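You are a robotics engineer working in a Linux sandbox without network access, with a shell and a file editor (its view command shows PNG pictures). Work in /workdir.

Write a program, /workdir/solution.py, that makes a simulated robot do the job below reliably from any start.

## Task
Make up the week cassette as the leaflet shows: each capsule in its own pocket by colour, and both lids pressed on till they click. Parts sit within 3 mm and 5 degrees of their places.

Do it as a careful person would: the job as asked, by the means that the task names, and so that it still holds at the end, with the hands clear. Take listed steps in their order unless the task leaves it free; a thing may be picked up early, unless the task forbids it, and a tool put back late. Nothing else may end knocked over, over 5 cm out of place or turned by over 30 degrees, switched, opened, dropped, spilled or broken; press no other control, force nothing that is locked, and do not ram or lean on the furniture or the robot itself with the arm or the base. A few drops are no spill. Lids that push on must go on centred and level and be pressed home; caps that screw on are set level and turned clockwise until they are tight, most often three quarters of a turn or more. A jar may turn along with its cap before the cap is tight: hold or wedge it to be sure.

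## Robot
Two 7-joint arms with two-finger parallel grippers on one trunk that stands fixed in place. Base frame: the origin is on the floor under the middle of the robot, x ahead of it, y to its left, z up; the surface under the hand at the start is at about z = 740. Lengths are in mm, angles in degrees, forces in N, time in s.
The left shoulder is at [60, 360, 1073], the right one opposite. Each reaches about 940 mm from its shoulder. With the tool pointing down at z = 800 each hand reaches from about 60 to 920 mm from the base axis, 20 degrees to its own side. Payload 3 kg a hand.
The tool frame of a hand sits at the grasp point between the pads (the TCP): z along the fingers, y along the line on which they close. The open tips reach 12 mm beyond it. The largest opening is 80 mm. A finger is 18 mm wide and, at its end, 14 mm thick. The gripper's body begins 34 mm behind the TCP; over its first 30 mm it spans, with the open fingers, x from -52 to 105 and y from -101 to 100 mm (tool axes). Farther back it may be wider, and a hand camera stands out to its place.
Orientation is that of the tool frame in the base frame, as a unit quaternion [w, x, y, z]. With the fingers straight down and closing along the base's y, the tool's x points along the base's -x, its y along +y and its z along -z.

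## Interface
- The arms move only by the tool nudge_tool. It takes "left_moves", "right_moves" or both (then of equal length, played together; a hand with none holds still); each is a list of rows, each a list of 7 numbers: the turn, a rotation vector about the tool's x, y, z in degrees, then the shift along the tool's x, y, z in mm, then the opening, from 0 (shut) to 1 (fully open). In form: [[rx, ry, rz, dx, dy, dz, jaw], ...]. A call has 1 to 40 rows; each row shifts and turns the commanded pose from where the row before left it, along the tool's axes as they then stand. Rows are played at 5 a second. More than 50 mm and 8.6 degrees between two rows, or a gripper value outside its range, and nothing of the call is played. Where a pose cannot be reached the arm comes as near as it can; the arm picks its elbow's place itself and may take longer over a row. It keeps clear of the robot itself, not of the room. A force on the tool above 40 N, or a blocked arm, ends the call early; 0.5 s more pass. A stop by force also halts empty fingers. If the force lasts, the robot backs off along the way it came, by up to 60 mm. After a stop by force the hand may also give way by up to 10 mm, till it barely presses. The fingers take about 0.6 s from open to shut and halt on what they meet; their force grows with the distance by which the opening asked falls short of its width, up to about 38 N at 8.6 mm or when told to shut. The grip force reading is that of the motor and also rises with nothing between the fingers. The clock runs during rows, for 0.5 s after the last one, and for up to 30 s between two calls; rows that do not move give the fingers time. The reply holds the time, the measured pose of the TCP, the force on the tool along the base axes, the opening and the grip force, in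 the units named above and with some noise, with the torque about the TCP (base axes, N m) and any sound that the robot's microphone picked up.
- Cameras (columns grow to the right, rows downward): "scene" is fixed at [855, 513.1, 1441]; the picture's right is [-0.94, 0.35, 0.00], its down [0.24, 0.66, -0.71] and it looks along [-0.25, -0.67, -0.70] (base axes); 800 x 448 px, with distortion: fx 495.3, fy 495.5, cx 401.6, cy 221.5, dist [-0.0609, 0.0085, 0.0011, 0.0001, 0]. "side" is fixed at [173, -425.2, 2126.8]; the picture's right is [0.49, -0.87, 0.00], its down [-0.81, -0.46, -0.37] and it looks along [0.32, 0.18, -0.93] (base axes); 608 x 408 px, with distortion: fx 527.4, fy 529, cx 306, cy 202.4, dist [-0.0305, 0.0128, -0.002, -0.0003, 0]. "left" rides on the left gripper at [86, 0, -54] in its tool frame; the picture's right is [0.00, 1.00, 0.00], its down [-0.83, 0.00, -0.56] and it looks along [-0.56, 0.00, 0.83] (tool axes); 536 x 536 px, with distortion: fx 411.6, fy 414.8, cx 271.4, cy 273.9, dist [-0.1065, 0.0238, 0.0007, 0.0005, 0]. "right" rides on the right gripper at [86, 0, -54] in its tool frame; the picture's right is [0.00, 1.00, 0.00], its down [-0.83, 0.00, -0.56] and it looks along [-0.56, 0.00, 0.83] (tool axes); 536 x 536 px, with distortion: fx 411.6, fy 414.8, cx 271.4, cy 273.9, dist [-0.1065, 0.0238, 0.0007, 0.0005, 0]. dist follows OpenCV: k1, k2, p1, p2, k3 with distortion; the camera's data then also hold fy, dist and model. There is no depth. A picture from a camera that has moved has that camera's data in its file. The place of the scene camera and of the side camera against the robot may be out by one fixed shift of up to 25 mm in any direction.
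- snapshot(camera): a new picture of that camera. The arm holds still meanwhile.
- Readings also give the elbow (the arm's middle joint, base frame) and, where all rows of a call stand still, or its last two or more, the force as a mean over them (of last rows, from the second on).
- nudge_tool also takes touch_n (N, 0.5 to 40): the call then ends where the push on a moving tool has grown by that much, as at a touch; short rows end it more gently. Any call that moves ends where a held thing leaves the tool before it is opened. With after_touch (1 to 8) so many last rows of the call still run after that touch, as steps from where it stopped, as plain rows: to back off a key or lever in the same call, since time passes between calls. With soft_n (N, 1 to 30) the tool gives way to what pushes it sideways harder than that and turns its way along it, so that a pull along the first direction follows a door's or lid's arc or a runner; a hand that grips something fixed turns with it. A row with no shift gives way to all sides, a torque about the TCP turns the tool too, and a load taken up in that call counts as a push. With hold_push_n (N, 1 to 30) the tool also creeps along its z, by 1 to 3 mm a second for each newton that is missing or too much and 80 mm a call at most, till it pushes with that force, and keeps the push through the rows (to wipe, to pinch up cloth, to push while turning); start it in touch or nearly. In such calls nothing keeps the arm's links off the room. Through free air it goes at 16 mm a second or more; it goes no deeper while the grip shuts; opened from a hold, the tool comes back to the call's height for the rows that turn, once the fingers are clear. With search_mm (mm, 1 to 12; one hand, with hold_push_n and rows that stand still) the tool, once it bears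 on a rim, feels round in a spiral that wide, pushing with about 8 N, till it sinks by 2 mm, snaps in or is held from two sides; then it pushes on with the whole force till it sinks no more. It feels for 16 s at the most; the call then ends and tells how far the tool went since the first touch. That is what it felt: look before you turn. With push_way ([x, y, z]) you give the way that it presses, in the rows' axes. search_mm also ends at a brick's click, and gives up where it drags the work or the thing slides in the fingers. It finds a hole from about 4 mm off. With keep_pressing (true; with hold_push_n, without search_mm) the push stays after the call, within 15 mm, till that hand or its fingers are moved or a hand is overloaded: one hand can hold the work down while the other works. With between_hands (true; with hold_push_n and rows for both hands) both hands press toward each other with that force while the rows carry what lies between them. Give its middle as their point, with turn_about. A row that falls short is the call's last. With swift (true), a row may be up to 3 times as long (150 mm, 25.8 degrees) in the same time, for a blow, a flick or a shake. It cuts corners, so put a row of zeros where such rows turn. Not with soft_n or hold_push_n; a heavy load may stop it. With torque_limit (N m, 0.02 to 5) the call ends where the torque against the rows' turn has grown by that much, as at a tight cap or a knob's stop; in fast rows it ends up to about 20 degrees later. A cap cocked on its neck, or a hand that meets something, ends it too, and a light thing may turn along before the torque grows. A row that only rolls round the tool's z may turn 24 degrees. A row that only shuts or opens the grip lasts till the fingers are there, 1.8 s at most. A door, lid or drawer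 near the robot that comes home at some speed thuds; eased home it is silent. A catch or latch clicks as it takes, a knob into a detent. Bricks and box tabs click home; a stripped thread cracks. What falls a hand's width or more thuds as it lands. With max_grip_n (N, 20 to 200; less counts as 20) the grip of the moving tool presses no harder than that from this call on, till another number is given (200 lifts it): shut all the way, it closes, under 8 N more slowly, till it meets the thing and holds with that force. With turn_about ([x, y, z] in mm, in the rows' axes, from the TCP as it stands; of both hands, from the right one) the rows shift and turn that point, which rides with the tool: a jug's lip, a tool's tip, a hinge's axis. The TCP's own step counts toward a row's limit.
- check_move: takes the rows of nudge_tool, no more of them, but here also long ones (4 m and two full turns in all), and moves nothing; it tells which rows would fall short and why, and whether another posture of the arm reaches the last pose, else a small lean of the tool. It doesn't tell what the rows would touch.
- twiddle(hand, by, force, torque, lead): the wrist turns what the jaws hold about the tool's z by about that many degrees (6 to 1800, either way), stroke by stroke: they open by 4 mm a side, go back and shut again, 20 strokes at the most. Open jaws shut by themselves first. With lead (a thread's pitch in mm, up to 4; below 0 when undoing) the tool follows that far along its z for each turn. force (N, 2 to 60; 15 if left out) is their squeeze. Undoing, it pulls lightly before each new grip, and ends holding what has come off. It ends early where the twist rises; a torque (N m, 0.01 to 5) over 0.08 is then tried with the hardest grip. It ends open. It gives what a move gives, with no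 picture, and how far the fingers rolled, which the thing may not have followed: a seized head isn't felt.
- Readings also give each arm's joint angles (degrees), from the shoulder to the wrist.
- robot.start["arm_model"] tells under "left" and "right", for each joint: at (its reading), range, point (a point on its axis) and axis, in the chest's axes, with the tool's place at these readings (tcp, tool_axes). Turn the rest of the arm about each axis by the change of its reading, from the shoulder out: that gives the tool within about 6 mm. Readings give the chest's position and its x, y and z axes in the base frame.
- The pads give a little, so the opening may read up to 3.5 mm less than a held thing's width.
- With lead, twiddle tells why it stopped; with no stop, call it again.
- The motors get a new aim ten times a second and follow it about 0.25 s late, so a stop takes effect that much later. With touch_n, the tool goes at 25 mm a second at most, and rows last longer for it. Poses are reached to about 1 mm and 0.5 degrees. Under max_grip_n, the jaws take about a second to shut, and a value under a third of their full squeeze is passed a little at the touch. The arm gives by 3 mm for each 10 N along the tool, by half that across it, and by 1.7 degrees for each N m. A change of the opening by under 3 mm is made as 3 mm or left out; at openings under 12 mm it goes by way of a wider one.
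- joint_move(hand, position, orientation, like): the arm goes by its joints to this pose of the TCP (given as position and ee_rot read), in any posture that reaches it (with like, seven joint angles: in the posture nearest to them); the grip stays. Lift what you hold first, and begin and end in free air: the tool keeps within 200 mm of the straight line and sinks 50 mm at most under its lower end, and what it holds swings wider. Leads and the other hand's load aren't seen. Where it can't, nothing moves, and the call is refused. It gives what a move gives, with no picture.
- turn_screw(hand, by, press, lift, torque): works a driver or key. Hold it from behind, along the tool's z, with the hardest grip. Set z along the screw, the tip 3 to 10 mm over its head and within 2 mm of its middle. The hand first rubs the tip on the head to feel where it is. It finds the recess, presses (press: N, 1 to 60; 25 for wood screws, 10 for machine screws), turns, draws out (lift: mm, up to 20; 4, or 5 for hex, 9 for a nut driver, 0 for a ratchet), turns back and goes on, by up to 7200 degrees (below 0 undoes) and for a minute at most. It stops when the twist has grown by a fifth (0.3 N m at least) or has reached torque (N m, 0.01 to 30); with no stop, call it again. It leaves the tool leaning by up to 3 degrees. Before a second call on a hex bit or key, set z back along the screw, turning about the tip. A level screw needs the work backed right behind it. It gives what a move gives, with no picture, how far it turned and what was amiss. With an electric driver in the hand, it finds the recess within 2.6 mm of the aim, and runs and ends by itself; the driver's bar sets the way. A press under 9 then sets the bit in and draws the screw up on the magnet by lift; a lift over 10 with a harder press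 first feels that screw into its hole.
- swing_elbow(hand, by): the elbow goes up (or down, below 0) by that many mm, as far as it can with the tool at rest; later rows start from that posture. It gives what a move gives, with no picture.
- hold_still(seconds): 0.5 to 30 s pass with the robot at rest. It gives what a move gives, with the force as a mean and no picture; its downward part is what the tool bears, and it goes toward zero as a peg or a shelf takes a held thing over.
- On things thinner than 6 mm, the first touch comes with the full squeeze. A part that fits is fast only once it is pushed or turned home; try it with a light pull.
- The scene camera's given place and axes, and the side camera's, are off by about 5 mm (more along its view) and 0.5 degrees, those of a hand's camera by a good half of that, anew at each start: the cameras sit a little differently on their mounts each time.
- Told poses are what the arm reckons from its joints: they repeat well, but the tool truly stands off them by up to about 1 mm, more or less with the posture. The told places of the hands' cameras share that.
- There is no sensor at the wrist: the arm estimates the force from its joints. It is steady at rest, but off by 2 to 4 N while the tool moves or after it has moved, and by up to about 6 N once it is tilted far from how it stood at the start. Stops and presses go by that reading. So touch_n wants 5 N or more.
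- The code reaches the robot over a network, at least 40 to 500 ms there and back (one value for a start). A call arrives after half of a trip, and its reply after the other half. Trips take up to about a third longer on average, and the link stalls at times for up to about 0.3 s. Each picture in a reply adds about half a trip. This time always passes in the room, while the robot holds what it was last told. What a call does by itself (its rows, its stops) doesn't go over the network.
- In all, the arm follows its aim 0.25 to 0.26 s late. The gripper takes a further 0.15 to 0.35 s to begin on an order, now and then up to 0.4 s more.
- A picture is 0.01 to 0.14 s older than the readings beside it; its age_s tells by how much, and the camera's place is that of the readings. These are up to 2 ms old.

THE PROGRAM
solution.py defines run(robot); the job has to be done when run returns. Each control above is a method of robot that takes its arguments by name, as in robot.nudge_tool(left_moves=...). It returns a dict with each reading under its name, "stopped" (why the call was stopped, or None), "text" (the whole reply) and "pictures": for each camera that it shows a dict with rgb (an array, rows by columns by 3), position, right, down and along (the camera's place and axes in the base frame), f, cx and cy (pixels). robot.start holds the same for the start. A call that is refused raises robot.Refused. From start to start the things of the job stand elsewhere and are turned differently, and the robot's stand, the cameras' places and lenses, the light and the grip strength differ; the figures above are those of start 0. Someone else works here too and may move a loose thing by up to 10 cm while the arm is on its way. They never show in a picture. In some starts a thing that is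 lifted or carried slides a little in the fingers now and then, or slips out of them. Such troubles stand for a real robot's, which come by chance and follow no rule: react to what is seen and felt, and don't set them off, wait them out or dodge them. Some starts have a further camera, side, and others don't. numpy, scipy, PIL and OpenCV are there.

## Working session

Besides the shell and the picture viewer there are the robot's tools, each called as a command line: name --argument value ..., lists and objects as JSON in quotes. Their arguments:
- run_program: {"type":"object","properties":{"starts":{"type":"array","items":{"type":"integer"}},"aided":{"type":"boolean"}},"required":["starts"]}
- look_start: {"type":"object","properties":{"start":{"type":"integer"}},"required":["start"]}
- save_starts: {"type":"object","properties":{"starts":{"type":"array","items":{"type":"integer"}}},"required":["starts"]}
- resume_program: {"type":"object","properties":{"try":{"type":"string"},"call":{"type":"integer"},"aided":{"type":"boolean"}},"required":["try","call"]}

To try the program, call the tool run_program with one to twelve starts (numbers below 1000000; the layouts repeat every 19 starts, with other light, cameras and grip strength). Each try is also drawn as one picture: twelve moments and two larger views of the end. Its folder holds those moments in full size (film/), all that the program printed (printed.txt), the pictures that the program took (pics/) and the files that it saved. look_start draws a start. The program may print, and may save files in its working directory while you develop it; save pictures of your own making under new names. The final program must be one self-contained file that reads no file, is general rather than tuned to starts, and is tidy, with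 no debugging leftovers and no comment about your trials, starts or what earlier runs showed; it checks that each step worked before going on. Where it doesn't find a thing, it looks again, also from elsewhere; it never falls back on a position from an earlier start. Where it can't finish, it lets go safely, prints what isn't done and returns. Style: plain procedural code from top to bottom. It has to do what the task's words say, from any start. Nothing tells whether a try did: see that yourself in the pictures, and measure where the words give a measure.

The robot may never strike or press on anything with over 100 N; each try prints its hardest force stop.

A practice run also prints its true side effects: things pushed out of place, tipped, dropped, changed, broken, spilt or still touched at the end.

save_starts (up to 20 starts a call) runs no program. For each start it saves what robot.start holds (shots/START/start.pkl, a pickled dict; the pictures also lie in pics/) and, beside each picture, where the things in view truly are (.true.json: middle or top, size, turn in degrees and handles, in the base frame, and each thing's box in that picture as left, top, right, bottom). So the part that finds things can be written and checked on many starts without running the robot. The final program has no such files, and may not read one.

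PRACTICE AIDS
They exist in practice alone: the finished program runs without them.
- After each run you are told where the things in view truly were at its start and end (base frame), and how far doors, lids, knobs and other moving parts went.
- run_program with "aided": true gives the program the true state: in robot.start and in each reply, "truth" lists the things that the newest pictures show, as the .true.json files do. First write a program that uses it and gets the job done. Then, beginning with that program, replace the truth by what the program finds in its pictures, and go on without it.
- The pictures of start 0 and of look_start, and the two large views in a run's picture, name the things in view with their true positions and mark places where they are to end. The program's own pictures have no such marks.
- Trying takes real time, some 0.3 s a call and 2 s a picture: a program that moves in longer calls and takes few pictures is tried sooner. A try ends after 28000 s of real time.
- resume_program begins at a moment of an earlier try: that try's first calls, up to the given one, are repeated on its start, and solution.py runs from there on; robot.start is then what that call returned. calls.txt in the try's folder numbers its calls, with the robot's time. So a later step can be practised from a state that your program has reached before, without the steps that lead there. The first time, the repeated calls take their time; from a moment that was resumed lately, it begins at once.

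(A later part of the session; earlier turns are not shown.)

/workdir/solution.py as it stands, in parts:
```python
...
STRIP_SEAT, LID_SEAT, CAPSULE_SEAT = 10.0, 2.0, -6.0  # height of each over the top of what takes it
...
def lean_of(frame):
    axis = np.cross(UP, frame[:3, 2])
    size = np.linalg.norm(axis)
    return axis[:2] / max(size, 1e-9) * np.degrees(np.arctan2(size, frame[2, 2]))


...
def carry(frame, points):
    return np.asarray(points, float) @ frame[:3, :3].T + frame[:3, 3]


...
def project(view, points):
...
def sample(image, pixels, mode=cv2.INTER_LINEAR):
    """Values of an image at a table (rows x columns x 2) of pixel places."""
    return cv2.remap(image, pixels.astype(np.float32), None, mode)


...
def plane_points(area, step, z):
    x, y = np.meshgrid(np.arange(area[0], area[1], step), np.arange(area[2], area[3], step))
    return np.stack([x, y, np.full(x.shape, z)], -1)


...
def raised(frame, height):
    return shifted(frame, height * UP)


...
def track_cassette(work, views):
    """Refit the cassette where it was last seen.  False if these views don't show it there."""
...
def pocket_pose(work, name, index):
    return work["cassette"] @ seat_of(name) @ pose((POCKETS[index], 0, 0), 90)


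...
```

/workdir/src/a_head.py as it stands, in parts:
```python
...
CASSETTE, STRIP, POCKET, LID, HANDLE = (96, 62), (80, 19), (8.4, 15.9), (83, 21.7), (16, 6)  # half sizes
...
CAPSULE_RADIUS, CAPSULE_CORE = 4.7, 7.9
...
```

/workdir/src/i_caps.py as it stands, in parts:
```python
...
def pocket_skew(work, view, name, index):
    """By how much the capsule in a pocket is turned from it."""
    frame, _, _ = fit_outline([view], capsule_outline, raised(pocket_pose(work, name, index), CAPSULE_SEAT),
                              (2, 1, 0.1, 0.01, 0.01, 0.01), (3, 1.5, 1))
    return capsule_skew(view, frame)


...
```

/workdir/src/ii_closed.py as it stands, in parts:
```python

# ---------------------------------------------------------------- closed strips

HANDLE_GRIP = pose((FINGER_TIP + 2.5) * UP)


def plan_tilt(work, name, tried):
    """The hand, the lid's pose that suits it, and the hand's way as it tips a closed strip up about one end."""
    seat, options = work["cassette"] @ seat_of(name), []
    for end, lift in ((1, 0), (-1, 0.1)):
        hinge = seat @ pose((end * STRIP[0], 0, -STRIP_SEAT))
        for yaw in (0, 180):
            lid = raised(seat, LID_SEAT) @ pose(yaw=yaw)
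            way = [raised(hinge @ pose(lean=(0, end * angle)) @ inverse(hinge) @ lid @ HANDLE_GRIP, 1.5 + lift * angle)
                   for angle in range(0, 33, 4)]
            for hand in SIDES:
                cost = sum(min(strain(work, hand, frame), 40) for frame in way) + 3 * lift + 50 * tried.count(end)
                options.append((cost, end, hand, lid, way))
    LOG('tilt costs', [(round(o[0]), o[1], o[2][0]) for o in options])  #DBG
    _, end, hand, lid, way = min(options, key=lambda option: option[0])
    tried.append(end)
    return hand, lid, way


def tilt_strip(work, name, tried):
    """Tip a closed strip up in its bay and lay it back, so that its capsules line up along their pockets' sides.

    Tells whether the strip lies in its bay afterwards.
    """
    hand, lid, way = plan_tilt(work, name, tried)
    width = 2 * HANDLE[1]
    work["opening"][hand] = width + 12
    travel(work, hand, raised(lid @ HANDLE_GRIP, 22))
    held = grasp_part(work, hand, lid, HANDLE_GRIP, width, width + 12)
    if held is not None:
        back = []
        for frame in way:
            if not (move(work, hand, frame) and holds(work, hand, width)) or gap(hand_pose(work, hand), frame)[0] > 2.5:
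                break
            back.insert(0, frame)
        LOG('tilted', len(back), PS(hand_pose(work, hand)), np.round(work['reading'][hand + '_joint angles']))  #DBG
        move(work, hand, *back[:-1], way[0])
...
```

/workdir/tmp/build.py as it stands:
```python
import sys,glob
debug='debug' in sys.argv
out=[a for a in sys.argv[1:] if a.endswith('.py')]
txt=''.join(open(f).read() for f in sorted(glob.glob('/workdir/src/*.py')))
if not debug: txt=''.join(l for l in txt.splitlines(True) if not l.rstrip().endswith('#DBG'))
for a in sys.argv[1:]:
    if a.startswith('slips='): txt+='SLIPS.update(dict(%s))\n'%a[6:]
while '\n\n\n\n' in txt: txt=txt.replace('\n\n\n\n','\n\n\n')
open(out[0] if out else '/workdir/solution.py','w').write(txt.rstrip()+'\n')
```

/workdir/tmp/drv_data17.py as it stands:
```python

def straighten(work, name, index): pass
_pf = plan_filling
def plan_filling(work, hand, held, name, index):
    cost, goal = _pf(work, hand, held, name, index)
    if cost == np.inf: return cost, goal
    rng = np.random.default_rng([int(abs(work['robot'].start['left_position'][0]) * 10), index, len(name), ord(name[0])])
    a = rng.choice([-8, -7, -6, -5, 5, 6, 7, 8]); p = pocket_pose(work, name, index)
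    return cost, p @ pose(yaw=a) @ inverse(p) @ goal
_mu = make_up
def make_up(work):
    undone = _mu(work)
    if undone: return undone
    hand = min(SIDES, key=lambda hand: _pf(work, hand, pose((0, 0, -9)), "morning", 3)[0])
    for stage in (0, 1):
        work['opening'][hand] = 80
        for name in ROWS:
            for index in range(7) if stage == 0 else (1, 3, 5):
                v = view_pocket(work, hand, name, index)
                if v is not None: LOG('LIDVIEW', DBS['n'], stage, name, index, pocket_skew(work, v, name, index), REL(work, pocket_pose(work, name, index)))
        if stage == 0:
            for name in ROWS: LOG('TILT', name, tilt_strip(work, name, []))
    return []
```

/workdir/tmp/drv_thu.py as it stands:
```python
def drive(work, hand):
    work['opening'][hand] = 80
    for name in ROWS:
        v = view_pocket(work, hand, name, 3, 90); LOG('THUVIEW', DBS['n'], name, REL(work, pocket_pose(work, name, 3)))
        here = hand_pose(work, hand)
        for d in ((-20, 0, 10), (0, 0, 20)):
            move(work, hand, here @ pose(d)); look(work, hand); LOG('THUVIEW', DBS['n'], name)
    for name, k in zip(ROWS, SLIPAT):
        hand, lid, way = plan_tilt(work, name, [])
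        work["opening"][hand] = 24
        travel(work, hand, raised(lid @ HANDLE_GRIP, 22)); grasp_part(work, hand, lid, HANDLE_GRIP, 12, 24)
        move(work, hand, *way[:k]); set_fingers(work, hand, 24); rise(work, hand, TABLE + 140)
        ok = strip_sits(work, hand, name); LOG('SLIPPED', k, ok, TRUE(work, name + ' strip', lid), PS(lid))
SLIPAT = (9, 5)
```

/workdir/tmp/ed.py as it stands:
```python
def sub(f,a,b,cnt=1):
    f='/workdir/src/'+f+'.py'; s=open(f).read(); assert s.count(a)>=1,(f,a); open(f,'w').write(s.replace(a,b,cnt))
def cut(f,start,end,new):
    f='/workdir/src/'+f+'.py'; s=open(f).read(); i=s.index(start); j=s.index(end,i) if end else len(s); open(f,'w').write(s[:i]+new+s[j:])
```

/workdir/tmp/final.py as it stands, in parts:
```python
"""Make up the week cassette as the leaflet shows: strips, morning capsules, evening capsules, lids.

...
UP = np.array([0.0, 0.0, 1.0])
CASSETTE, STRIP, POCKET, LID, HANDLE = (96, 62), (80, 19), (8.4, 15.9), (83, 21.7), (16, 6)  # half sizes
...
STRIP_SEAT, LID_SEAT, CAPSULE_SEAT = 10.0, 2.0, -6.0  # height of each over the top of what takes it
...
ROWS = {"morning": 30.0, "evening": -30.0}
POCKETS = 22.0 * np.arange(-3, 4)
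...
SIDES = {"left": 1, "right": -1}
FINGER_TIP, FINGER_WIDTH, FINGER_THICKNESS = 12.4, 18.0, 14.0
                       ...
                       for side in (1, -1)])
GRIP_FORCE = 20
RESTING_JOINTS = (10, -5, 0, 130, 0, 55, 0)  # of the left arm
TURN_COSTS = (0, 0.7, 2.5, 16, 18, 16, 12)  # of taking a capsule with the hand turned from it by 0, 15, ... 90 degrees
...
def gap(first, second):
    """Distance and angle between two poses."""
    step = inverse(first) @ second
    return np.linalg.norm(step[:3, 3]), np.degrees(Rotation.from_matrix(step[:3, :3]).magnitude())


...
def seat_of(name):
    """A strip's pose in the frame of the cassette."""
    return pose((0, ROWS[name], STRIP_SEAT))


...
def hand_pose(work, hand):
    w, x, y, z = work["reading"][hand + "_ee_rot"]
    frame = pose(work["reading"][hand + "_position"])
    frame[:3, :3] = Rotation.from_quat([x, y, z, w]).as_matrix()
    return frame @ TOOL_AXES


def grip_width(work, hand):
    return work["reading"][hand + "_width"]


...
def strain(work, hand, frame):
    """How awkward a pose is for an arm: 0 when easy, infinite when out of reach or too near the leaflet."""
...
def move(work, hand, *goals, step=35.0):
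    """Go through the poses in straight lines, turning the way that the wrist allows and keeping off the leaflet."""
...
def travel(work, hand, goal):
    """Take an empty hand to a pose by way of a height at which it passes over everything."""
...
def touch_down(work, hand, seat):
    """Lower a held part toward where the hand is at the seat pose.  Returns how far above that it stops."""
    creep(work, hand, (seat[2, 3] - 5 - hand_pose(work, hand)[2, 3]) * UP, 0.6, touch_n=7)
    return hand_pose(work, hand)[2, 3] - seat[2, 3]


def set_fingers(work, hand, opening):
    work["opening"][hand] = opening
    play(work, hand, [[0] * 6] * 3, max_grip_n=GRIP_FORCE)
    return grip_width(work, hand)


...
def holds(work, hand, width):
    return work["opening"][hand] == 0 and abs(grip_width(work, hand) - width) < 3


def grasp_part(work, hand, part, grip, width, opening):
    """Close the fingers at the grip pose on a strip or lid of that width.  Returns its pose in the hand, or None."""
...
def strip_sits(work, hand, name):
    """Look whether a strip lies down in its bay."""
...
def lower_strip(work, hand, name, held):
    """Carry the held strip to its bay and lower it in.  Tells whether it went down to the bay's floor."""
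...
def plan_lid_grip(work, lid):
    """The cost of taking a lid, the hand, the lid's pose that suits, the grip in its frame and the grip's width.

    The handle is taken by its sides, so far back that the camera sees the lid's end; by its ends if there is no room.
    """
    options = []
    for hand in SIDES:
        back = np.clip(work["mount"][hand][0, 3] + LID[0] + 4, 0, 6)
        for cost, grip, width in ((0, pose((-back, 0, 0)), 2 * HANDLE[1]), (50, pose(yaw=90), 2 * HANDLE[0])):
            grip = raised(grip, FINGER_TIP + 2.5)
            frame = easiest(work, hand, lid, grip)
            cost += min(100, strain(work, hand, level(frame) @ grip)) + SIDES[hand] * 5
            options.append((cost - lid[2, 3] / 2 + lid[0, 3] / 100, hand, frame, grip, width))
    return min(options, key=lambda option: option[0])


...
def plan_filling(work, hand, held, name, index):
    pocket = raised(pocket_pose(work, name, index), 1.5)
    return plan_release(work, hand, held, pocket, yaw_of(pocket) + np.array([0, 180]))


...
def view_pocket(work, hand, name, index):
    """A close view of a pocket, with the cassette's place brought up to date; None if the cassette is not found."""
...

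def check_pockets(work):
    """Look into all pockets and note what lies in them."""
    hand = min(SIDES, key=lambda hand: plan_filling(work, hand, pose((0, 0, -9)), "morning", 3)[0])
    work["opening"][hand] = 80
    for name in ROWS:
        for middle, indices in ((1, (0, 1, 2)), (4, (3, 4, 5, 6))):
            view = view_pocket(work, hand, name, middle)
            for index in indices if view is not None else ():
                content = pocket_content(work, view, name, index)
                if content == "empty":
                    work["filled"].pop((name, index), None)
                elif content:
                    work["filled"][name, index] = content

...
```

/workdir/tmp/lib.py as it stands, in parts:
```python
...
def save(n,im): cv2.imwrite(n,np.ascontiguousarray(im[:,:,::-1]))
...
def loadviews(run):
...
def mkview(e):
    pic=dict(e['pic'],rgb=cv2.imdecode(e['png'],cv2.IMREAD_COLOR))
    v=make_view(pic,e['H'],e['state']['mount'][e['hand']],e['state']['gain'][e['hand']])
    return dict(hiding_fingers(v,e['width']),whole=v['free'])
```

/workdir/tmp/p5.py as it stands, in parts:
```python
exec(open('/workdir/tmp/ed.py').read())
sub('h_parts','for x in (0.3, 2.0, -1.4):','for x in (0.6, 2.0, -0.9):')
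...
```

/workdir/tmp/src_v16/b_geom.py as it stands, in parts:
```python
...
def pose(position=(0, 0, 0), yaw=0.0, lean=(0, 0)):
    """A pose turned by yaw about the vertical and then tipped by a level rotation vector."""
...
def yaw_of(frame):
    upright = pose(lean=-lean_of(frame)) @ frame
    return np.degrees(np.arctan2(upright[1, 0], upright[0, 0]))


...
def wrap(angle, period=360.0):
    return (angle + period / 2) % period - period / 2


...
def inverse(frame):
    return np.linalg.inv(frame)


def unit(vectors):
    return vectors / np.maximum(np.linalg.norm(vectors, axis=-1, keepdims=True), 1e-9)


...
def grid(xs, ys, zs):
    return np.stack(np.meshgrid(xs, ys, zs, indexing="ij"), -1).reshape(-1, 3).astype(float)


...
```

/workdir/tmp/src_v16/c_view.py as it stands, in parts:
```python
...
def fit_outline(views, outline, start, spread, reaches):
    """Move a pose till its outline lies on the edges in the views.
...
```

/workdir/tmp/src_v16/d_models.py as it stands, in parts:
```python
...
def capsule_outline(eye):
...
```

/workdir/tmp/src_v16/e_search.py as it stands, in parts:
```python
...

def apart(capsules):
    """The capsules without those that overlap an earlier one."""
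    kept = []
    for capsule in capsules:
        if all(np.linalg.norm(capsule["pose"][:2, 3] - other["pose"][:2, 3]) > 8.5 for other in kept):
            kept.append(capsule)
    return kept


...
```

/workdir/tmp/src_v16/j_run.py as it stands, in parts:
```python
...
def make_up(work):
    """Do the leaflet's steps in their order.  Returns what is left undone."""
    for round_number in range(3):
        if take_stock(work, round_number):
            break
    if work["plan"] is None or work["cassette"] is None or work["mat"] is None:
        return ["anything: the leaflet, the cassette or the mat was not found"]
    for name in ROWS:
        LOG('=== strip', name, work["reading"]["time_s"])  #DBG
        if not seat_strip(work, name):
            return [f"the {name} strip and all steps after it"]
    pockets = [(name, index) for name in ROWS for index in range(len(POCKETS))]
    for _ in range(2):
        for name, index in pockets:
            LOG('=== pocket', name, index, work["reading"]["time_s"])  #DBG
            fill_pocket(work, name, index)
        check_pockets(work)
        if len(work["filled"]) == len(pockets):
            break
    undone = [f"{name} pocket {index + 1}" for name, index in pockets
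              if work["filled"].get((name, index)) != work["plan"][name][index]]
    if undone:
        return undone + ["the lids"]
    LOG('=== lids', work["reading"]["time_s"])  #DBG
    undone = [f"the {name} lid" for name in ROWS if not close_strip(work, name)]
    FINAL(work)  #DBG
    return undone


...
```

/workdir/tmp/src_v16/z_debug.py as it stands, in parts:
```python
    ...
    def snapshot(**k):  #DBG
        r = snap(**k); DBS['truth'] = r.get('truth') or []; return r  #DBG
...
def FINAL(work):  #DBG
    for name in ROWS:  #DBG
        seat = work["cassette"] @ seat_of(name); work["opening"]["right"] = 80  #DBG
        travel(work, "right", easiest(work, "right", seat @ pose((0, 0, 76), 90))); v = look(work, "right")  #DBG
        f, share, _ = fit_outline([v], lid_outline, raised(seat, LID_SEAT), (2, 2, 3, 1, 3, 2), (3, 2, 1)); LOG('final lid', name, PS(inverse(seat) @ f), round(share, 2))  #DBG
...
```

```bash
cd /workdir && python3 tmp/dev.py 071_start184 108 tmp/drv_thu.py
```

```text
resume 071_start184 call 483 hand right
```

resume_program --try "071_start184" --call 483 --aided true

```text
start 184: the program ran to its end; ended at 870 s after 40 calls; force stops 0; side effects: none; picture: runs/072_start184/film.png
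truly, at the start (base frame, mm): week cassette middle [608.0, -149.0, 747.0], turned -30.0 degrees; morning strip middle [548.0, -434.0, 753.0], turned -95.0 degrees; moringa capsule middle [472.0, 144.0, 745.0], turned -20.0 degrees; beetroot capsule middle [695.0, 150.0, 749.0], turned 7.0 degrees; moringa capsule middle [575.0, 100.0, 749.0], turned 0.0 degrees; beetroot capsule middle [715.0, 69.0, 749.0], turned -138.0 degrees; moringa capsule middle [579.0, 8.0, 749.0], turned 164.0 degrees; calcium capsule middle [755.0, 150.0, 749.0], turned -7.0 degrees; calcium capsule middle [766.0, 29.0, 749.0], turned -90.0 degrees; evening strip middle [616.0, -440.0, 753.0], turned -95.0 degrees; black seed capsule middle [611.0, 234.0, 749.0], turned 34.0 degrees; calcium capsule middle [755.0, 200.0, 749.0], turned 0.0 degrees; black seed capsule middle [635.0, 150.0, 749.0], turned -7.0 degrees; beetroot capsule middle [669.0, 185.0, 749.0], turned -28.0 degrees; black seed capsule middle [614.0, 112.0, 749.0], turned -175.0 degrees; moringa capsule middle [506.0, 214.0, 745.0], turned 125.0 degrees
truly, at the end (base frame, mm): week cassette middle [609.0, -147.0, 747.0], turned -31.0 degrees; morning strip middle [621.0, -119.0, 755.0], turned -30.0 degrees; moringa capsule middle [567.0, -86.0, 758.0], turned -121.0 degrees; beetroot capsule middle [594.0, -173.0, 758.0], turned -120.0 degrees; moringa capsule middle [604.0, -111.0, 758.0], turned -120.0 degrees; beetroot capsule middle [623.0, -122.0, 758.0], turned -120.0 degrees; moringa capsule middle [632.0, -195.0, 758.0], turned 60.0 degrees; calcium capsule middle [662.0, -144.0, 758.0], turned -116.0 degrees; calcium capsule middle [556.0, -151.0, 758.0], turned -120.0 degrees; evening strip middle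 [590.0, -170.0, 755.0], turned -30.0 degrees; black seed capsule middle [651.0, -207.0, 758.0], turned 59.0 degrees; calcium capsule middle [681.0, -155.0, 758.0], turned -119.0 degrees; black seed capsule middle [537.0, -139.0, 758.0], turned -120.0 degrees; beetroot capsule middle [586.0, -99.0, 758.0], turned -123.0 degrees; black seed capsule middle [576.0, -161.0, 758.0], turned 60.0 degrees; moringa capsule middle [644.0, -133.0, 758.0], turned 60.0 degrees
```

```bash
cd /workdir && grep -ao "THUVIEW.*\|SLIPPED.*\|sits.*" runs/072_start184/log.txt; python3 - <<'EOF'
exec(open('/workdir/tmp/lib.py').read())
V=loadviews('072_start184'); T=[]
for k in range(1,7):
    e=V[k]; v=mkview(e); w=dict(e['state']); track_cassette(w,[v]); p=pocket_pose(w,'morning' if k<4 else 'evening',3)
    im=sample(v['rgb'],project(v,carry(raised(p,CAPSULE_SEAT),plane_points((-20,20,-16,16),.2,0))),cv2.INTER_CUBIC)
    T.append((255*(im.clip(0)/260.)**.8).clip(0,255).astype(np.uint8))
save('/workdir/tmp/o.png',np.hstack(T))
EOF
python3 tmp/dev.py 071_start186 132 tmp/drv_thu.py; sed -i 's/^SLIPAT = .*/SLIPAT = (7, 9)/' solution.py
```

```text
THUVIEW 1 morning R[-1.3 0.1 z758 yaw 5]
THUVIEW 2 morning
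THUVIEW 3 morning
THUVIEW 4 evening R[0.3 -0.0 z758 yaw 3]
THUVIEW 5 evening
THUVIEW 6 evening
sits (-0.1 0.2 0.4 y0.3 l-0.0,-0.1) 0.93
SLIPPED 9 True T[620 -120 755 y-30 t0] (623.9 -121.4 767.1 y-30.1 l0.0,0.0)
sits (-0.3 0.5 0.5 y0.3 l-0.0,-0.0) 0.87
SLIPPED 5 True T[590 -170 755 y-30 t0] (591.6 -171.5 766.9 y-30.6 l0.0,0.0)
resume 071_start186 call 551 hand right
```

View /workdir/tmp/o.png

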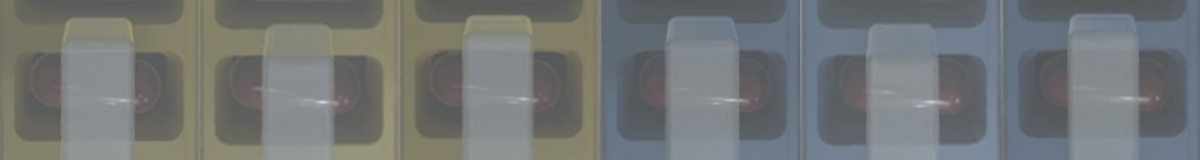

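resume_program --try "071_start186" --call 551 --aided true

```text
start 186: the program ran to its end; ended at 1006 s after 37 calls; force stops 0; side effects: none; picture: runs/073_start186/film.png
truly, at the start (base frame, mm): week cassette middle [695.0, -74.0, 747.0], turned -34.0 degrees; morning strip middle [598.0, -330.0, 753.0], turned -97.0 degrees; moringa capsule middle [607.0, 222.0, 749.0], turned -126.0 degrees; beetroot capsule middle [760.0, 219.0, 749.0], turned 6.0 degrees; moringa capsule middle [604.0, 137.0, 749.0], turned -30.0 degrees; beetroot capsule middle [759.0, 169.0, 749.0], turned 6.0 degrees; moringa capsule middle [551.0, 101.0, 745.0], turned 127.0 degrees; calcium capsule middle [820.0, 218.0, 749.0], turned -8.0 degrees; calcium capsule middle [811.0, 141.0, 749.0], turned -100.0 degrees; evening strip middle [666.0, -339.0, 753.0], turned -97.0 degrees; black seed capsule middle [701.0, 270.0, 749.0], turned -8.0 degrees; calcium capsule middle [831.0, 257.0, 749.0], turned 36.0 degrees; black seed capsule middle [700.0, 220.0, 749.0], turned -8.0 degrees; beetroot capsule middle [754.0, 246.0, 749.0], turned -168.0 degrees; black seed capsule middle [699.0, 170.0, 749.0], turned -8.0 degrees; moringa capsule middle [553.0, 235.0, 745.0], turned -63.0 degrees
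truly, at the end (base frame, mm): week cassette middle [696.0, -73.0, 747.0], turned -33.0 degrees; morning strip middle [710.0, -45.0, 755.0], turned -33.0 degrees; moringa capsule middle [716.0, -121.0, 758.0], turned 55.0 degrees; beetroot capsule middle [713.0, -46.0, 758.0], turned -123.0 degrees; moringa capsule middle [730.0, -59.0, 758.0], turned -123.0 degrees; beetroot capsule middle [676.0, -23.0, 758.0], turned -121.0 degrees; moringa capsule middle [658.0, -11.0, 758.0], turned 60.0 degrees; calcium capsule middle [750.0, -72.0, 758.0], turned -126.0 degrees; calcium capsule middle [642.0, -74.0, 758.0], turned -121.0 degrees; evening strip middle [675.0, -96.0, 755.0], turned -34.0 degrees; black seed capsule middle [624.0, -61.0, 758.0], turned -126.0 degrees; calcium capsule middle [769.0, -84.0, 758.0], turned -124.0 degrees; black seed capsule middle [661.0, -85.0, 758.0], turned -124.0 degrees; beetroot capsule middle [679.0, -96.0, 758.0], turned 57.0 degrees; black seed capsule middle [697.0, -110.0, 758.0], turned -124.0 degrees; moringa capsule middle [695.0, -36.0, 758.0], turned -123.0 degrees
```

```bash
cd /workdir; grep -ao "THUVIEW . .* R.*\|SLIPPED.*\|sits.*" runs/073_start186/log.txt; cat > tmp/thu.py <<'EOF'
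exec(open('/workdir/tmp/lib.py').read())
def skewA(view, frame, hidden):
    patch, yaws, sharpness = plane_points((-10.5, 10.6, -6.5, 6.6), 0.25, 0), np.arange(-15, 15.1, 0.5), []
    patch = patch[:, np.abs(patch[0, :, 0]) >= hidden]
    core, inward = np.abs(patch[..., 1]) <= 2, -np.sign(patch[1:-1, :, 1])
    for yaw in yaws:
        colours = sample(view["rgb"], project(view, carry(frame @ pose(yaw=yaw), patch)), cv2.INTER_CUBIC)
        shade = np.cbrt(colours.clip(1).prod(axis=2))
        rises = np.clip((shade[2:] - shade[:-2]) * inward / shade[core].mean(), 0, 0.2)
        sharpness.append(np.sum(rises.mean(axis=1) ** 2))
    return yaws[np.argmax(sharpness)]
def skewB(view, pocket, lo=7.6, hi=10.7, chroma=True):
    """centroid of each end"""
    mids=[];ws=[]
    for sign in (1,-1):
        P=grid(sign*np.arange(lo,hi,.25),np.arange(-6,6.1,.25),CAPSULE_SEAT)
        c=np.log(sample(view['rgb'],project(view,carry(pocket,P)),cv2.INTER_CUBIC).clip(1)).reshape(-1,3)
        c=c-c.mean(1,keepdims=True); y=P[:,1]
        inner,outer=np.median(c[np.abs(y)<1.5],0),np.median(c[np.abs(y)>5.2],0)
        wgt=np.clip(((c-outer)@(inner-outer))/np.sum((inner-outer)**2)*2-.5,0,1)
        mids.append(wgt@P[:,:2]/wgt.sum())
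    d=mids[0]-mids[1]; return np.degrees(np.arctan2(d[1],d[0]))
if __name__=='__main__':
  for run in sys.argv[1:]:
    V=loadviews(run)
    for k in range(1,7):
        e=V[k]; v=mkview(e); w=dict(e['state']); track_cassette(w,[v]); p=pocket_pose(w,'morning' if k<4 else 'evening',3)
        t=[t for t in e['truth'] if 'capsule' in t['name'] and np.linalg.norm(np.array(t['centre'][:2])-p[:2,3])<9][0]
        frame,_,_=fit_outline([v],capsule_outline,raised(p,CAPSULE_SEAT),(2,1,.1,.01,.01,.01),(3,1.5,1))
        f2,sh,_=fit_outline([v],lambda eye:(lambda o:o[np.abs(o[:,0])>7.3])(capsule_outline(eye)),raised(p,CAPSULE_SEAT),(2,1,.1,.01,.01,6),(3,1.5,1))
        print(run[-3:],k,'true %.1f'%wrap(t['yaw']-yaw_of(p),180),'A',skewA(v,frame,7.5),skewA(v,raised(p,CAPSULE_SEAT),7.5),'B %.1f'%skewB(v,p),'fit %.1f'%yaw_of(inverse(p)@f2),(inverse(p)@f2)[:2,3],round(sh,2))
EOF
python3 tmp/thu.py 072_start184 073_start186
```

```text
THUVIEW 1 morning R[1.9 -0.7 z758 yaw 0]
THUVIEW 4 evening R[-0.2 -0.5 z758 yaw 5]
sits (0.2 0.5 0.7 y0.3 l0.0,-0.1) 0.86
SLIPPED 7 True T[710 -45 755 y-33 t0] (711.7 -46.5 766.3 y-33.3 l0.0,0.0)
sits (-0.6 0.1 0.5 y0.2 l-0.0,-0.1) 0.88
SLIPPED 9 True T[675 -96 755 y-34 t0] (678.6 -97.9 766.3 y-33.7 l0.0,0.0)Traceback (most recent call last):
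  File "/workdir/tmp/thu.py", line 31, in <module>
    print(run[-3:],k,'true %.1f'%wrap(t['yaw']-yaw_of(p),180),'A',skewA(v,frame,7.5),skewA(v,raised(p,CAPSULE_SEAT),7.5),'B %.1f'%skewB(v,p),'fit %.1f'%yaw_of(inverse(p)@f2),(inverse(p)@f2)[:2,3],round(sh,2))
                                                                                                                                  ~~~~~^^^^^
  File "/workdir/tmp/thu.py", line 17, in skewB
    c=np.log(sample(view['rgb'],project(view,carry(pocket,P)),cv2.INTER_CUBIC).clip(1)).reshape(-1,3)
             ~~~~~~^^^^^^^^^^^^^^^^^^^^^^^^^^^^^^^^^^^^^^^^^^^^^^^^^^^^^^^^^^^
  File "/workdir/src/c_view.py", line 59, in sample
    return cv2.remap(image, pixels.astype(np.float32), None, mode)
           ~~~~~~~~~^^^^^^^^^^^^^^^^^^^^^^^^^^^^^^^^^^^^^^^^^^^^^^
cv2.error: OpenCV(4.12.0) /io/opencv/modules/imgproc/src/imgwarp.cpp:1821: error: (-215:Assertion failed) ((map1.type() == CV_32FC2 || map1.type() == CV_16SC2) && map2.empty()) || (map1.type() == CV_32FC1 && map2.type() == CV_32FC1) in function 'remap'
```

```bash
cd /workdir && sed -i 's/project(view,carry(pocket,P)),cv2/project(view,carry(pocket,P))[None],cv2/' tmp/thu.py && python3 tmp/thu.py 072_start184 073_start186; python3 tmp/dev.py 071_start185 130 tmp/drv_thu.py; sed -i 's/^SLIPAT = .*/SLIPAT = ()/' solution.py
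```

```text
184 1 true 5.4 A -2.0 4.0 B -3.8 fit -1.5 [-1.15 -0.29] 0.9
184 2 true 5.4 A -1.5 2.5 B -0.0 fit -1.2 [-1.12 -0.1 ] 0.9
184 3 true 5.4 A -2.0 3.5 B -4.6 fit -2.2 [-1.07 -0.28] 0.7
184 4 true 3.1 A 10.5 1.5 B 2.6 fit -2.4 [ 0.19 -0.44] 0.8
184 5 true 3.1 A -1.5 -0.5 B 1.2 fit -0.7 [0.32 0.02] 0.85
184 6 true 3.1 A -0.5 -0.5 B 3.4 fit -2.3 [ 0.37 -0.47] 0.8
186 1 true 0.4 A 10.5 0.0 B -0.3 fit -3.5 [ 0.8  -0.42] 0.7
186 2 true 0.2 A 13.5 1.0 B -0.3 fit 0.0 [0.88 0.21] 0.65
186 3 true 0.3 A 3.0 0.0 B 1.4 fit -4.2 [ 0.83 -0.47] 0.55
186 4 true 5.3 A 9.5 6.5 B 3.3 fit 5.8 [ 0.57 -0.25] 0.55
186 5 true 5.3 A 6.5 1.5 B 2.0 fit -0.9 [ 0.29 -0.18] 0.6
186 6 true 5.4 A 6.5 3.0 B 2.1 fit 3.3 [0.24 0.15] 0.6
resume 071_start185 call 576 hand right
```

```bash
cd /workdir && python3 - <<'EOF'
exec(open('/workdir/tmp/lib.py').read())
T=[]
for run in ('072_start184','073_start186'):
  V=loadviews(run)
  for k in (1,4):
    e=V[k]; v=mkview(e); w=dict(e['state']); track_cassette(w,[v]); p=pocket_pose(w,'morning' if k<4 else 'evening',3)
    im=sample(v['rgb'],project(v,carry(raised(p,CAPSULE_SEAT),plane_points((-16,16,-9,9),.1,0))),cv2.INTER_CUBIC).astype(float)
    m=im[40:140,20:80].reshape(-1,3); lo,hi=np.percentile(m,1)-5,np.percentile(m,99)+15
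    a=((im-lo)/(hi-lo)*255).clip(0,255).astype(np.uint8); r=np.log(im[...,0]/im[...,1]); r=((r-np.percentile(r,2))/(np.percentile(r,99)-np.percentile(r,2))*255).clip(0,255).astype(np.uint8)
    T.append(np.vstack([a,np.dstack([r]*3)])); print(carry(inverse(p),v['camera'][:3,3]))
save('/workdir/tmp/o.png',np.hstack(T))
EOF
grep -n "^def plane_points" -A6 src/*.py | cut -d- -f3-
```

```text
[  1.29 -50.49  99.98]
[ -0.71 -50.1   99.26]
[  1.96 -47.98  94.69]
[  1.9  -46.49  94.54]
src/e_search.py:4:def plane_points(area, step, z):
    x, y = np.meshgrid(np.arange(area[0], area[1], step), np.arange(area[2], area[3], step))
    return np.stack([x, y, np.full(x.shape, z)], -1)


def edge_field(views, points, faint):
    """The directions of the edges on a plane, as vectors of twice their angle, blended from all views."""
```

View /workdir/tmp/o.png

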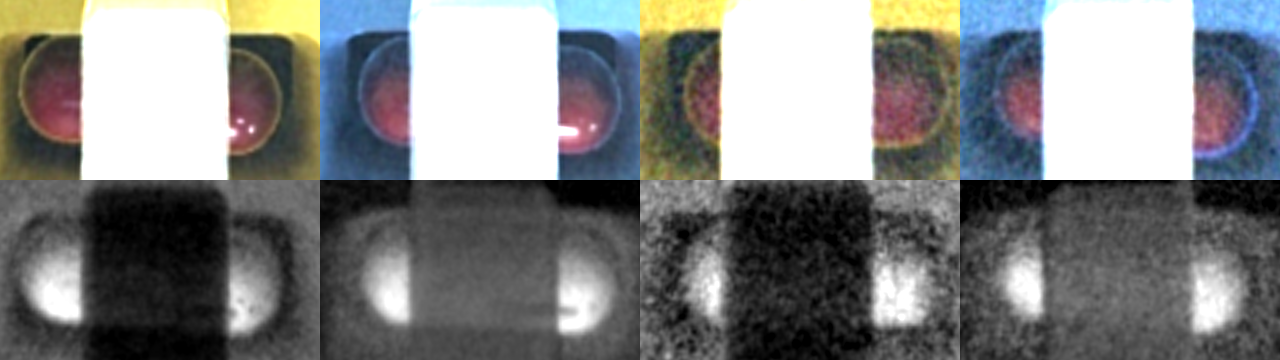

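```bash
cd /workdir && cat > tmp/thu2.py <<'EOF'
exec(open('/workdir/tmp/lib.py').read())
def skew_of_ends(view, frame, gap_=0.7, cap=0.08, hide=7.8, shrink=0.0):
    edges = capsule_outline(carry(inverse(frame), view["camera"][:3, 3]))
    eye = carry(inverse(frame), view["camera"][:3, 3]); ahead = unit(eye); side = unit(np.cross(ahead, (1, 0, 0))); endwise = np.cross(side, ahead)
    angles = np.radians(np.arange(0, 360, 6))[:, None]; ring = np.cos(angles) * endwise + np.sin(angles) * side
    image = cv2.GaussianBlur(np.log(view["rgb"].astype(np.float32).mean(axis=2).clip(1)), (0, 0), 0.6)
    xs, ys = np.arange(-3, 3.1, .25), np.arange(-2.5, 2.6, .125); S = {}
    for sign in (1, -1):
        r = ring[ring[:, 0] * sign > -0.05]
        C = grid(sign * CAPSULE_CORE + xs, ys, 0)
        v = [sample(image, project(view, carry(frame, C[:, None] + (CAPSULE_RADIUS - shrink + d) * r)), cv2.INTER_LINEAR) for d in (-gap_, 0, gap_)]
        ok = np.abs(C[:, None, 0] + CAPSULE_RADIUS * r[:, 0]) > hide
        S[sign] = (C, (np.clip(v[1] - (v[0] + v[2]) / 2, -cap, cap) * ok).sum(1))
    (A, a), (B, b) = S[1], S[-1]
    d = A[:, None] - B[None]; tot = (a[:, None] + b[None]) - 1e3 * (np.abs(np.linalg.norm(d, axis=2) - 2 * CAPSULE_CORE) > .3) - 1e3 * (np.abs(d[..., 1]) > 2.8)
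    i, j = np.unravel_index(np.argmax(tot), tot.shape)
    return np.degrees(np.arctan2(d[i, j, 1], d[i, j, 0])), (A[i] + B[j])[:2] / 2, tot[i, j]
if __name__=='__main__':
  for run in sys.argv[1:]:
    V=loadviews(run)
    for k in range(1,7):
        e=V[k]; v=mkview(e); w=dict(e['state']); track_cassette(w,[v]); p=pocket_pose(w,'morning' if k<4 else 'evening',3)
        t=[t for t in e['truth'] if 'capsule' in t['name'] and np.linalg.norm(np.array(t['centre'][:2])-p[:2,3])<9][0]
        f=raised(p,CAPSULE_SEAT); o=skew_of_ends(v,f)
        print(run[-3:],k,'true %.1f'%wrap(t['yaw']-yaw_of(p),180),'| %.1f'%o[0],o[1],round(o[2],2),'|',*['%.1f'%skew_of_ends(v,f,**kw)[0] for kw in (dict(shrink=.2),dict(shrink=-.2),dict(gap_=.5),dict(gap_=1),dict(cap=.04))])
EOF
python3 tmp/thu2.py 072_start184 073_start186
```

```text
184 1 true 5.4 | 4.5 [-1.12  0.12] 2.66 | 8.5 5.9 4.5 5.9 5.9
184 2 true 5.4 | 4.5 [-1.12  0.25] 1.7 | 0.5 6.0 4.5 -1.3 4.5
184 3 true 5.4 | 4.5 [-1.12  0.38] 2.09 | 4.5 5.1 4.5 4.5 4.5
184 4 true 3.1 | 3.6 [0.88 0.38] 2.18 | 9.9 3.1 3.6 3.6 3.1
184 5 true 3.1 | -1.8 [ 0.62 -0.5 ] 1.65 | -1.3 -1.8 -1.8 -1.8 -1.8
184 6 true 3.1 | 3.6 [1.12 0.38] 1.66 | -1.8 3.6 3.6 3.6 3.6
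186 1 true 0.4 | 0.0 [1.62 0.12] 1.29 | 3.6 0.0 0.0 0.0 0.0
186 2 true 0.2 | -0.4 [ 1.62 -0.19] 0.92 | -6.4 -0.4 -1.8 0.0 0.0
186 3 true 0.3 | 0.0 [1.62 0.12] 1.32 | -9.4 0.4 0.0 0.4 0.4
186 4 true 5.3 | 4.5 [0.62 0.38] 1.94 | 9.9 4.5 4.5 4.5 4.5
186 5 true 5.3 | 4.5 [0.62 0.25] 1.19 | -0.9 5.9 4.5 7.2 4.5
186 6 true 5.4 | 5.4 [0.75 0.38] 1.64 | 4.5 5.1 5.4 5.9 5.4
```

resume_program --try "071_start185" --call 576 --aided true

```text
start 185: the program ran to its end; ended at 1163 s after 12 calls; force stops 0; side effects: none; picture: runs/074_start185/film.png
truly, at the start (base frame, mm): week cassette middle [753.0, -87.0, 747.0], turned 148.0 degrees; morning strip middle [457.0, -398.0, 749.0], turned -69.0 degrees; moringa capsule middle [531.0, 186.0, 745.0], turned -78.0 degrees; beetroot capsule middle [745.0, 200.0, 749.0], turned 7.0 degrees; moringa capsule middle [494.0, 78.0, 745.0], turned -130.0 degrees; beetroot capsule middle [783.0, 116.0, 749.0], turned -143.0 degrees; moringa capsule middle [625.0, 100.0, 749.0], turned 0.0 degrees; calcium capsule middle [825.0, 214.0, 749.0], turned 91.0 degrees; calcium capsule middle [805.0, 150.0, 749.0], turned 7.0 degrees; evening strip middle [689.0, -384.0, 753.0], turned -93.0 degrees; black seed capsule middle [690.0, 230.0, 749.0], turned -6.0 degrees; calcium capsule middle [805.0, 250.0, 749.0], turned 0.0 degrees; black seed capsule middle [685.0, 200.0, 749.0], turned -7.0 degrees; beetroot capsule middle [763.0, 289.0, 749.0], turned -23.0 degrees; black seed capsule middle [665.0, 167.0, 749.0], turned 98.0 degrees; moringa capsule middle [536.0, 252.0, 745.0], turned -117.0 degrees
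truly, at the end (base frame, mm): week cassette middle [754.0, -87.0, 747.0], turned 148.0 degrees; morning strip middle [741.0, -114.0, 755.0], turned 148.0 degrees; moringa capsule middle [795.0, -146.0, 758.0], turned -122.0 degrees; beetroot capsule middle [774.0, -137.0, 758.0], turned -126.0 degrees; moringa capsule middle [755.0, -125.0, 758.0], turned -120.0 degrees; beetroot capsule middle [738.0, -112.0, 758.0], turned 57.0 degrees; moringa capsule middle [720.0, -99.0, 758.0], turned 58.0 degrees; calcium capsule middle [807.0, -85.0, 758.0], turned 57.0 degrees; calcium capsule middle [681.0, -78.0, 758.0], turned -122.0 degrees; evening strip middle [773.0, -64.0, 755.0], turned 148.0 degrees; black seed capsule middle [714.0, -25.0, 758.0], turned -122.0 degrees; calcium capsule middle [699.0, -89.0, 758.0], turned -120.0 degrees; black seed capsule middle [751.0, -50.0, 758.0], turned 55.0 degrees; beetroot capsule middle [769.0, -62.0, 758.0], turned -122.0 degrees; black seed capsule middle [826.0, -96.0, 758.0], turned 58.0 degrees; moringa capsule middle [733.0, -40.0, 758.0], turned -122.0 degrees
```

```bash
cd /workdir && python3 - <<'EOF'
exec(open('/workdir/tmp/ed.py').read())
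sub('e_search','''def apart(capsules):''','''def ends_skew(view, frame):
    """The same for a capsule whose middle is hidden by a lid's handle, told from the bright rims of its two ends."""
    ahead = unit(carry(inverse(frame), view["camera"][:3, 3]))
    side = unit(np.cross(ahead, (1, 0, 0)))
    shade = cv2.GaussianBlur(np.log(view["rgb"].mean(axis=2).clip(1)).astype(np.float32), (0, 0), 0.6)
    angles, centres, merits = np.radians(np.arange(-90, 91, 6))[:, None], [], []
    for sign in (1, -1):
        arc = sign * np.cos(angles) * np.cross(side, ahead) + np.sin(angles) * side
        centres.append(grid(sign * CAPSULE_CORE + np.arange(-3, 3.1, 0.25), np.arange(-2, 2.1, 0.125), 0))
        rings = [centres[-1][:, None] + (CAPSULE_RADIUS + more) * arc for more in (-0.5, 0.1, 0.7)]
        inner, rim, outer = (sample(shade, project(view, carry(frame, ring))) for ring in rings)
        clear = np.abs(rings[1][..., 0]) > HANDLE[1] + 1.8
        merits.append(np.sum(np.clip(rim - (inner + outer) / 2, -0.05, 0.05) * clear, axis=1))
    spans = (centres[0][:, None] - centres[1]).reshape(-1, 3)
    possible = (np.abs(np.linalg.norm(spans, axis=1) - 2 * CAPSULE_CORE) < 0.3) & (np.abs(spans[:, 1]) < 2.8)
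    x, y, _ = spans[possible][np.argmax(np.add.outer(*merits).ravel()[possible])]
    return np.degrees(np.arctan2(y, x))


def apart(capsules):''')
EOF
cat > tmp/thu3.py <<'EOF'
exec(open('/workdir/tmp/lib.py').read())
for run in sys.argv[1:]:
    V=loadviews(run); print(run,end=' ')
    for k in range(1,7):
        e=V[k]; v=mkview(e); w=dict(e['state']); track_cassette(w,[v]); p=pocket_pose(w,'morning' if k<4 else 'evening',3)
        t=[t for t in e['truth'] if 'capsule' in t['name'] and np.linalg.norm(np.array(t['centre'][:2])-p[:2,3])<9][0]
        if k in(1,4): print('| true %.1f:'%wrap(t['yaw']-yaw_of(p),180),carry(inverse(p),v['camera'][:3,3]).round(),end=' ')
        print('%.1f'%ends_skew(v,raised(p,CAPSULE_SEAT)),end=' ')
    print()
EOF
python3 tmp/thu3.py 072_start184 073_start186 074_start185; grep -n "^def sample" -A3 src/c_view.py
```

```text
072_start184 | true 5.4: [  1. -50. 100.] 5.4 4.5 4.5 | true 3.1: [ -1. -50.  99.] 3.1 -2.3 3.6 
073_start186 | true 0.4: [  2. -48.  95.] 0.0 0.0 0.4 | true 5.3: [  2. -46.  95.] 4.5 4.5 5.4 
074_start185 | true -0.8: [ 5. 50. 91.] -0.9 0.4 -0.9 | true 0.2: [ 5. 48. 89.] 0.0 -1.8 0.0 
57:def sample(image, pixels, mode=cv2.INTER_LINEAR):
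58-    """Values of an image at a table (rows x columns x 2) of pixel places."""
59-    return cv2.remap(image, pixels.astype(np.float32), None, mode)
60-
```

```bash
cd /workdir && python3 - <<'EOF'
exec(open('/workdir/tmp/ed.py').read())
sub('a_head','''GRIP_FORCE = 20
''','''HANDLE_GRASP = FINGER_TIP + 2.5  # height of the grasp point over a lid that is held by its handle
GRIP_FORCE = 20
''')
sub('a_head','strips, morning capsules, evening capsules, lids.','strips, morning capsules, evening capsules, lids, last check.')
sub('h_parts','grip = raised(grip, FINGER_TIP + 2.5)','grip = raised(grip, HANDLE_GRASP)')
sub('i_caps','''def check_pockets(work):
    """Look into all pockets and note what lies in them."""
    hand = min(SIDES, key=lambda hand: plan_filling(work, hand, pose((0, 0, -9)), "morning", 3)[0])
    work["opening"][hand] = 80
''','''def viewing_hand(work):
    """The hand that gets over the cassette best; it will open wide, to be out of its camera's way."""
    hand = min(SIDES, key=lambda hand: plan_filling(work, hand, pose((0, 0, -9)), "morning", 3)[0])
    work["opening"][hand] = 80
    return hand


def check_pockets(work):
    """Look into all pockets and note what lies in them."""
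    hand = viewing_hand(work)
''')
open('src/ii_closed.py','w').write('''
# ---------------------------------------------------------------- closed strips

def all_straight(work, name):
    """Look through a strip's lid whether its capsules lie straight; the one under the handle is seen from an end."""
    hand = viewing_hand(work)
    for index in np.argsort(POCKETS == 0, kind="stable"):
        hidden = POCKETS[index] == 0
        view = view_pocket(work, hand, name, index, 90 * hidden)
        if view is None:
            return False
        if hidden:
            skew = ends_skew(view, raised(pocket_pose(work, name, index), CAPSULE_SEAT))
        else:
            skew = pocket_skew(work, view, name, index)
        LOG('under lid', name, index, round(skew, 1), REL(work, pocket_pose(work, name, index)))  #DBG
        if abs(skew) >= 4:
            return False
    return True


def plan_tilt(work, name, tried):
    """The hand, the lid's pose that suits it, and the hand's way as it tips a closed strip up about one end.

    The end with the tab has to rise as well.  Ends that are listed in tried come last, and the chosen one is added.
    """
    seat, options = work["cassette"] @ seat_of(name), []
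    for end, lift in ((1, 0), (-1, 0.1)):
        hinge = seat @ pose((end * STRIP[0], 0, -STRIP_SEAT))
        for yaw in (0, 180):
            lid = raised(seat, LID_SEAT) @ pose(yaw=yaw)
            grasp = inverse(hinge) @ raised(lid, HANDLE_GRASP)
            way = [raised(hinge @ pose(lean=(0, end * angle)) @ grasp, 1.5 + lift * angle) for angle in range(0, 33, 4)]
            for hand in SIDES:
                cost = sum(min(strain(work, hand, frame), 40) for frame in way) + 3 * lift + 20 * tried.count(end)
                options.append((cost, end, hand, lid, way))
    LOG('tilt costs', [(round(o[0]), o[1], o[2][0]) for o in options])  #DBG
    _, end, hand, lid, way = min(options, key=lambda option: option[0])
    tried.append(end)
    return hand, lid, way


def tilt_strip(work, name, tried):
    """Tip a closed strip up in its bay and lay it back, so that its capsules line up along their pockets' sides.

    Tells whether the strip lies in its bay afterwards.
    """
    hand, lid, way = plan_tilt(work, name, tried)
    grip, width = pose(HANDLE_GRASP * UP), 2 * HANDLE[1]
    work["opening"][hand] = width + 12
    travel(work, hand, raised(lid @ grip, 22))
    held = grasp_part(work, hand, lid, grip, width, width + 12)
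    if held is not None:
        back = []
        for frame in way:
            if not (move(work, hand, frame) and holds(work, hand, width)) or gap(hand_pose(work, hand), frame)[0] > 2.5:
                break
            back.insert(0, frame)
        LOG('tilted', len(back), PS(hand_pose(work, hand)), np.round(work['reading'][hand + '_joint angles']))  #DBG
        if holds(work, hand, width) and move(work, hand, *back[:-1], way[0]) and touch_down(work, hand, lid @ grip) > 2:
            LOG('TILT NOT DOWN')  #DBG
            lower_strip(work, hand, name, held @ inverse(lid) @ work["cassette"] @ seat_of(name), width)
        LOG('down', PS(inverse(lid @ grip) @ hand_pose(work, hand)), grip_width(work, hand))  #DBG
        set_fingers(work, hand, width + 12)
    return strip_sits(work, hand, name)


def true_up(work):
    """Tilt each closed strip in which a lid has jolted a capsule askew, and look again.  Returns what stays amiss."""
    tried = {name: [] for name in ROWS}
    askew = [name for name in ROWS if not all_straight(work, name)]
    while askew and all(len(tried[name]) < 3 for name in askew):
        for name in askew:
            if not tilt_strip(work, name, tried[name]):
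                return [f"laying the closed {name} strip back in its bay"]
        askew = [name for name in ROWS if not all_straight(work, name)]
    return [f"laying all {name} capsules straight" for name in askew]
''')
s=open('src/j_run.py').read(); print(s[s.index('    undone = [f"the {name} lid"'):s.index('def run')])
sub('j_run','''    FINAL(work)  #DBG
    return undone
''','''    return undone or true_up(work)
''')
EOF
python3 - <<'EOF'
exec(open('/workdir/tmp/lib.py').read())
for n in range(177,187):
    V=loadviews('071_start%d'%n); T=V[max(V)]['truth']; c=[t for t in T if 'cassette' in t['name']][0]; F=pose(c['centre'],c['yaw']); d=[];a=[];e=[]
    for t in T:
        if 'capsule' in t['name']:
            p=carry(inverse(F),t['centre']); i=round(p[0]/22); d.append(np.hypot(p[0]-22*i,abs(p[1])-30)); a.append(abs(wrap(t['yaw']-c['yaw']-90,180)))
            s=[s for s in T if ('morning strip' if p[1]>0 else 'evening strip') in s['name']][0]; q=carry(inverse(pose(s['centre'],s['yaw'])),t['centre']); e.append(np.hypot(q[0]-4-22*i,q[1]))
    print(n,'%.1f/%.1f %d;'%(max(d),max(e),max(a)),end=' ')
EOF
python3 tmp/build.py tmp/final.py && python3 tmp/lint.py tmp/final.py
```

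```text
    undone = [f"the {name} lid" for name in ROWS if not close_strip(work, name)]
    FINAL(work)  #DBG
    return undone



177 2.4/2.2 0; 178 2.9/2.3 0; 179 2.0/2.1 1; 180 2.1/2.4 0; 181 1.8/2.0 0; 182 2.5/2.1 0; 183 3.3/2.3 1; 184 2.3/1.9 1; 185 1.8/2.6 0; 186 2.8/2.3 0; unused top ['run']
unused in drawing_outline {'eye'}
unused in find_mount {'eye'}
UNDEFINED in park {'suppress'}
1970 lines; 0 over 120
```

```bash
cd /workdir && python3 - <<'EOF'
exec(open('/workdir/tmp/ed.py').read())
sub('ii_closed','''    for index in np.argsort(POCKETS == 0, kind="stable"):
        hidden = POCKETS[index] == 0
        view = view_pocket(work, hand, name, index, 90 * hidden)''','''    for index in (0, 1, 2, 4, 5, 6, 3):
        hidden = abs(POCKETS[index]) < HANDLE[0]
        view = view_pocket(work, hand, name, index, 90 if hidden else 0)''')
s=open('/workdir/tmp/drv_data17.py').read()
s=s[:s.index('_mu = make_up')]+'''
_tu, _ts, _mv = true_up, tilt_strip, move
def true_up(work):
    LOG('BEFORE', SKEWS(work)); r = _tu(work); LOG('AFTER', SKEWS(work), r)
    if not DBS.get('tilts'):
        LOG('FORCED', tilt_strip(work, 'evening', [])); r = _tu(work); LOG('AFTER', SKEWS(work), r)
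    return r
def SKEWS(work):
    T = work['robot'].snapshot(camera='scene')['truth']; c = [t for t in T if 'cassette' in t['name']][0]
    return sorted(abs(int(wrap(t['yaw'] - c['yaw'] - 90, 180))) for t in T if 'capsule' in t['name'])[-3:]
def tilt_strip(work, name, tried):
    DBS['tilts'] = DBS.get('tilts', 0) + 1
    rng = np.random.default_rng([int(abs(work['robot'].start['left_position'][1]) * 10), DBS['tilts']])
    DBS['drop'] = rng.uniform(8, 31) if rng.random() < .4 and DBS['tilts'] < 3 else 99
    r = _ts(work, name, tried); DBS['drop'] = 99; LOG('TILT', name, r); return r
def move(work, hand, *goals, **k):
    r = _mv(work, hand, *goals, **k)
    if np.linalg.norm(lean_of(goals[-1])) > DBS.get('drop', 99) and holds(work, hand, 12):
        LOG('FAKE DROP', round(DBS['drop'])); DBS['drop'] = 99
        work['robot'].nudge_tool(**{hand + '_moves': [[0] * 6 + [.25]] * 5}); work['reading'] = work['robot'].nudge_tool(**{hand + '_moves': [[0] * 7] * 5})
    return r
'''
open('/workdir/tmp/drv_test17.py','w').write(s)
EOF
python3 tmp/build.py debug && cat tmp/drv_test17.py >> solution.py && python3 -c "import ast;ast.parse(open('solution.py').read())"; cp -r src tmp/src_v17
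```

```text
(no output)
```

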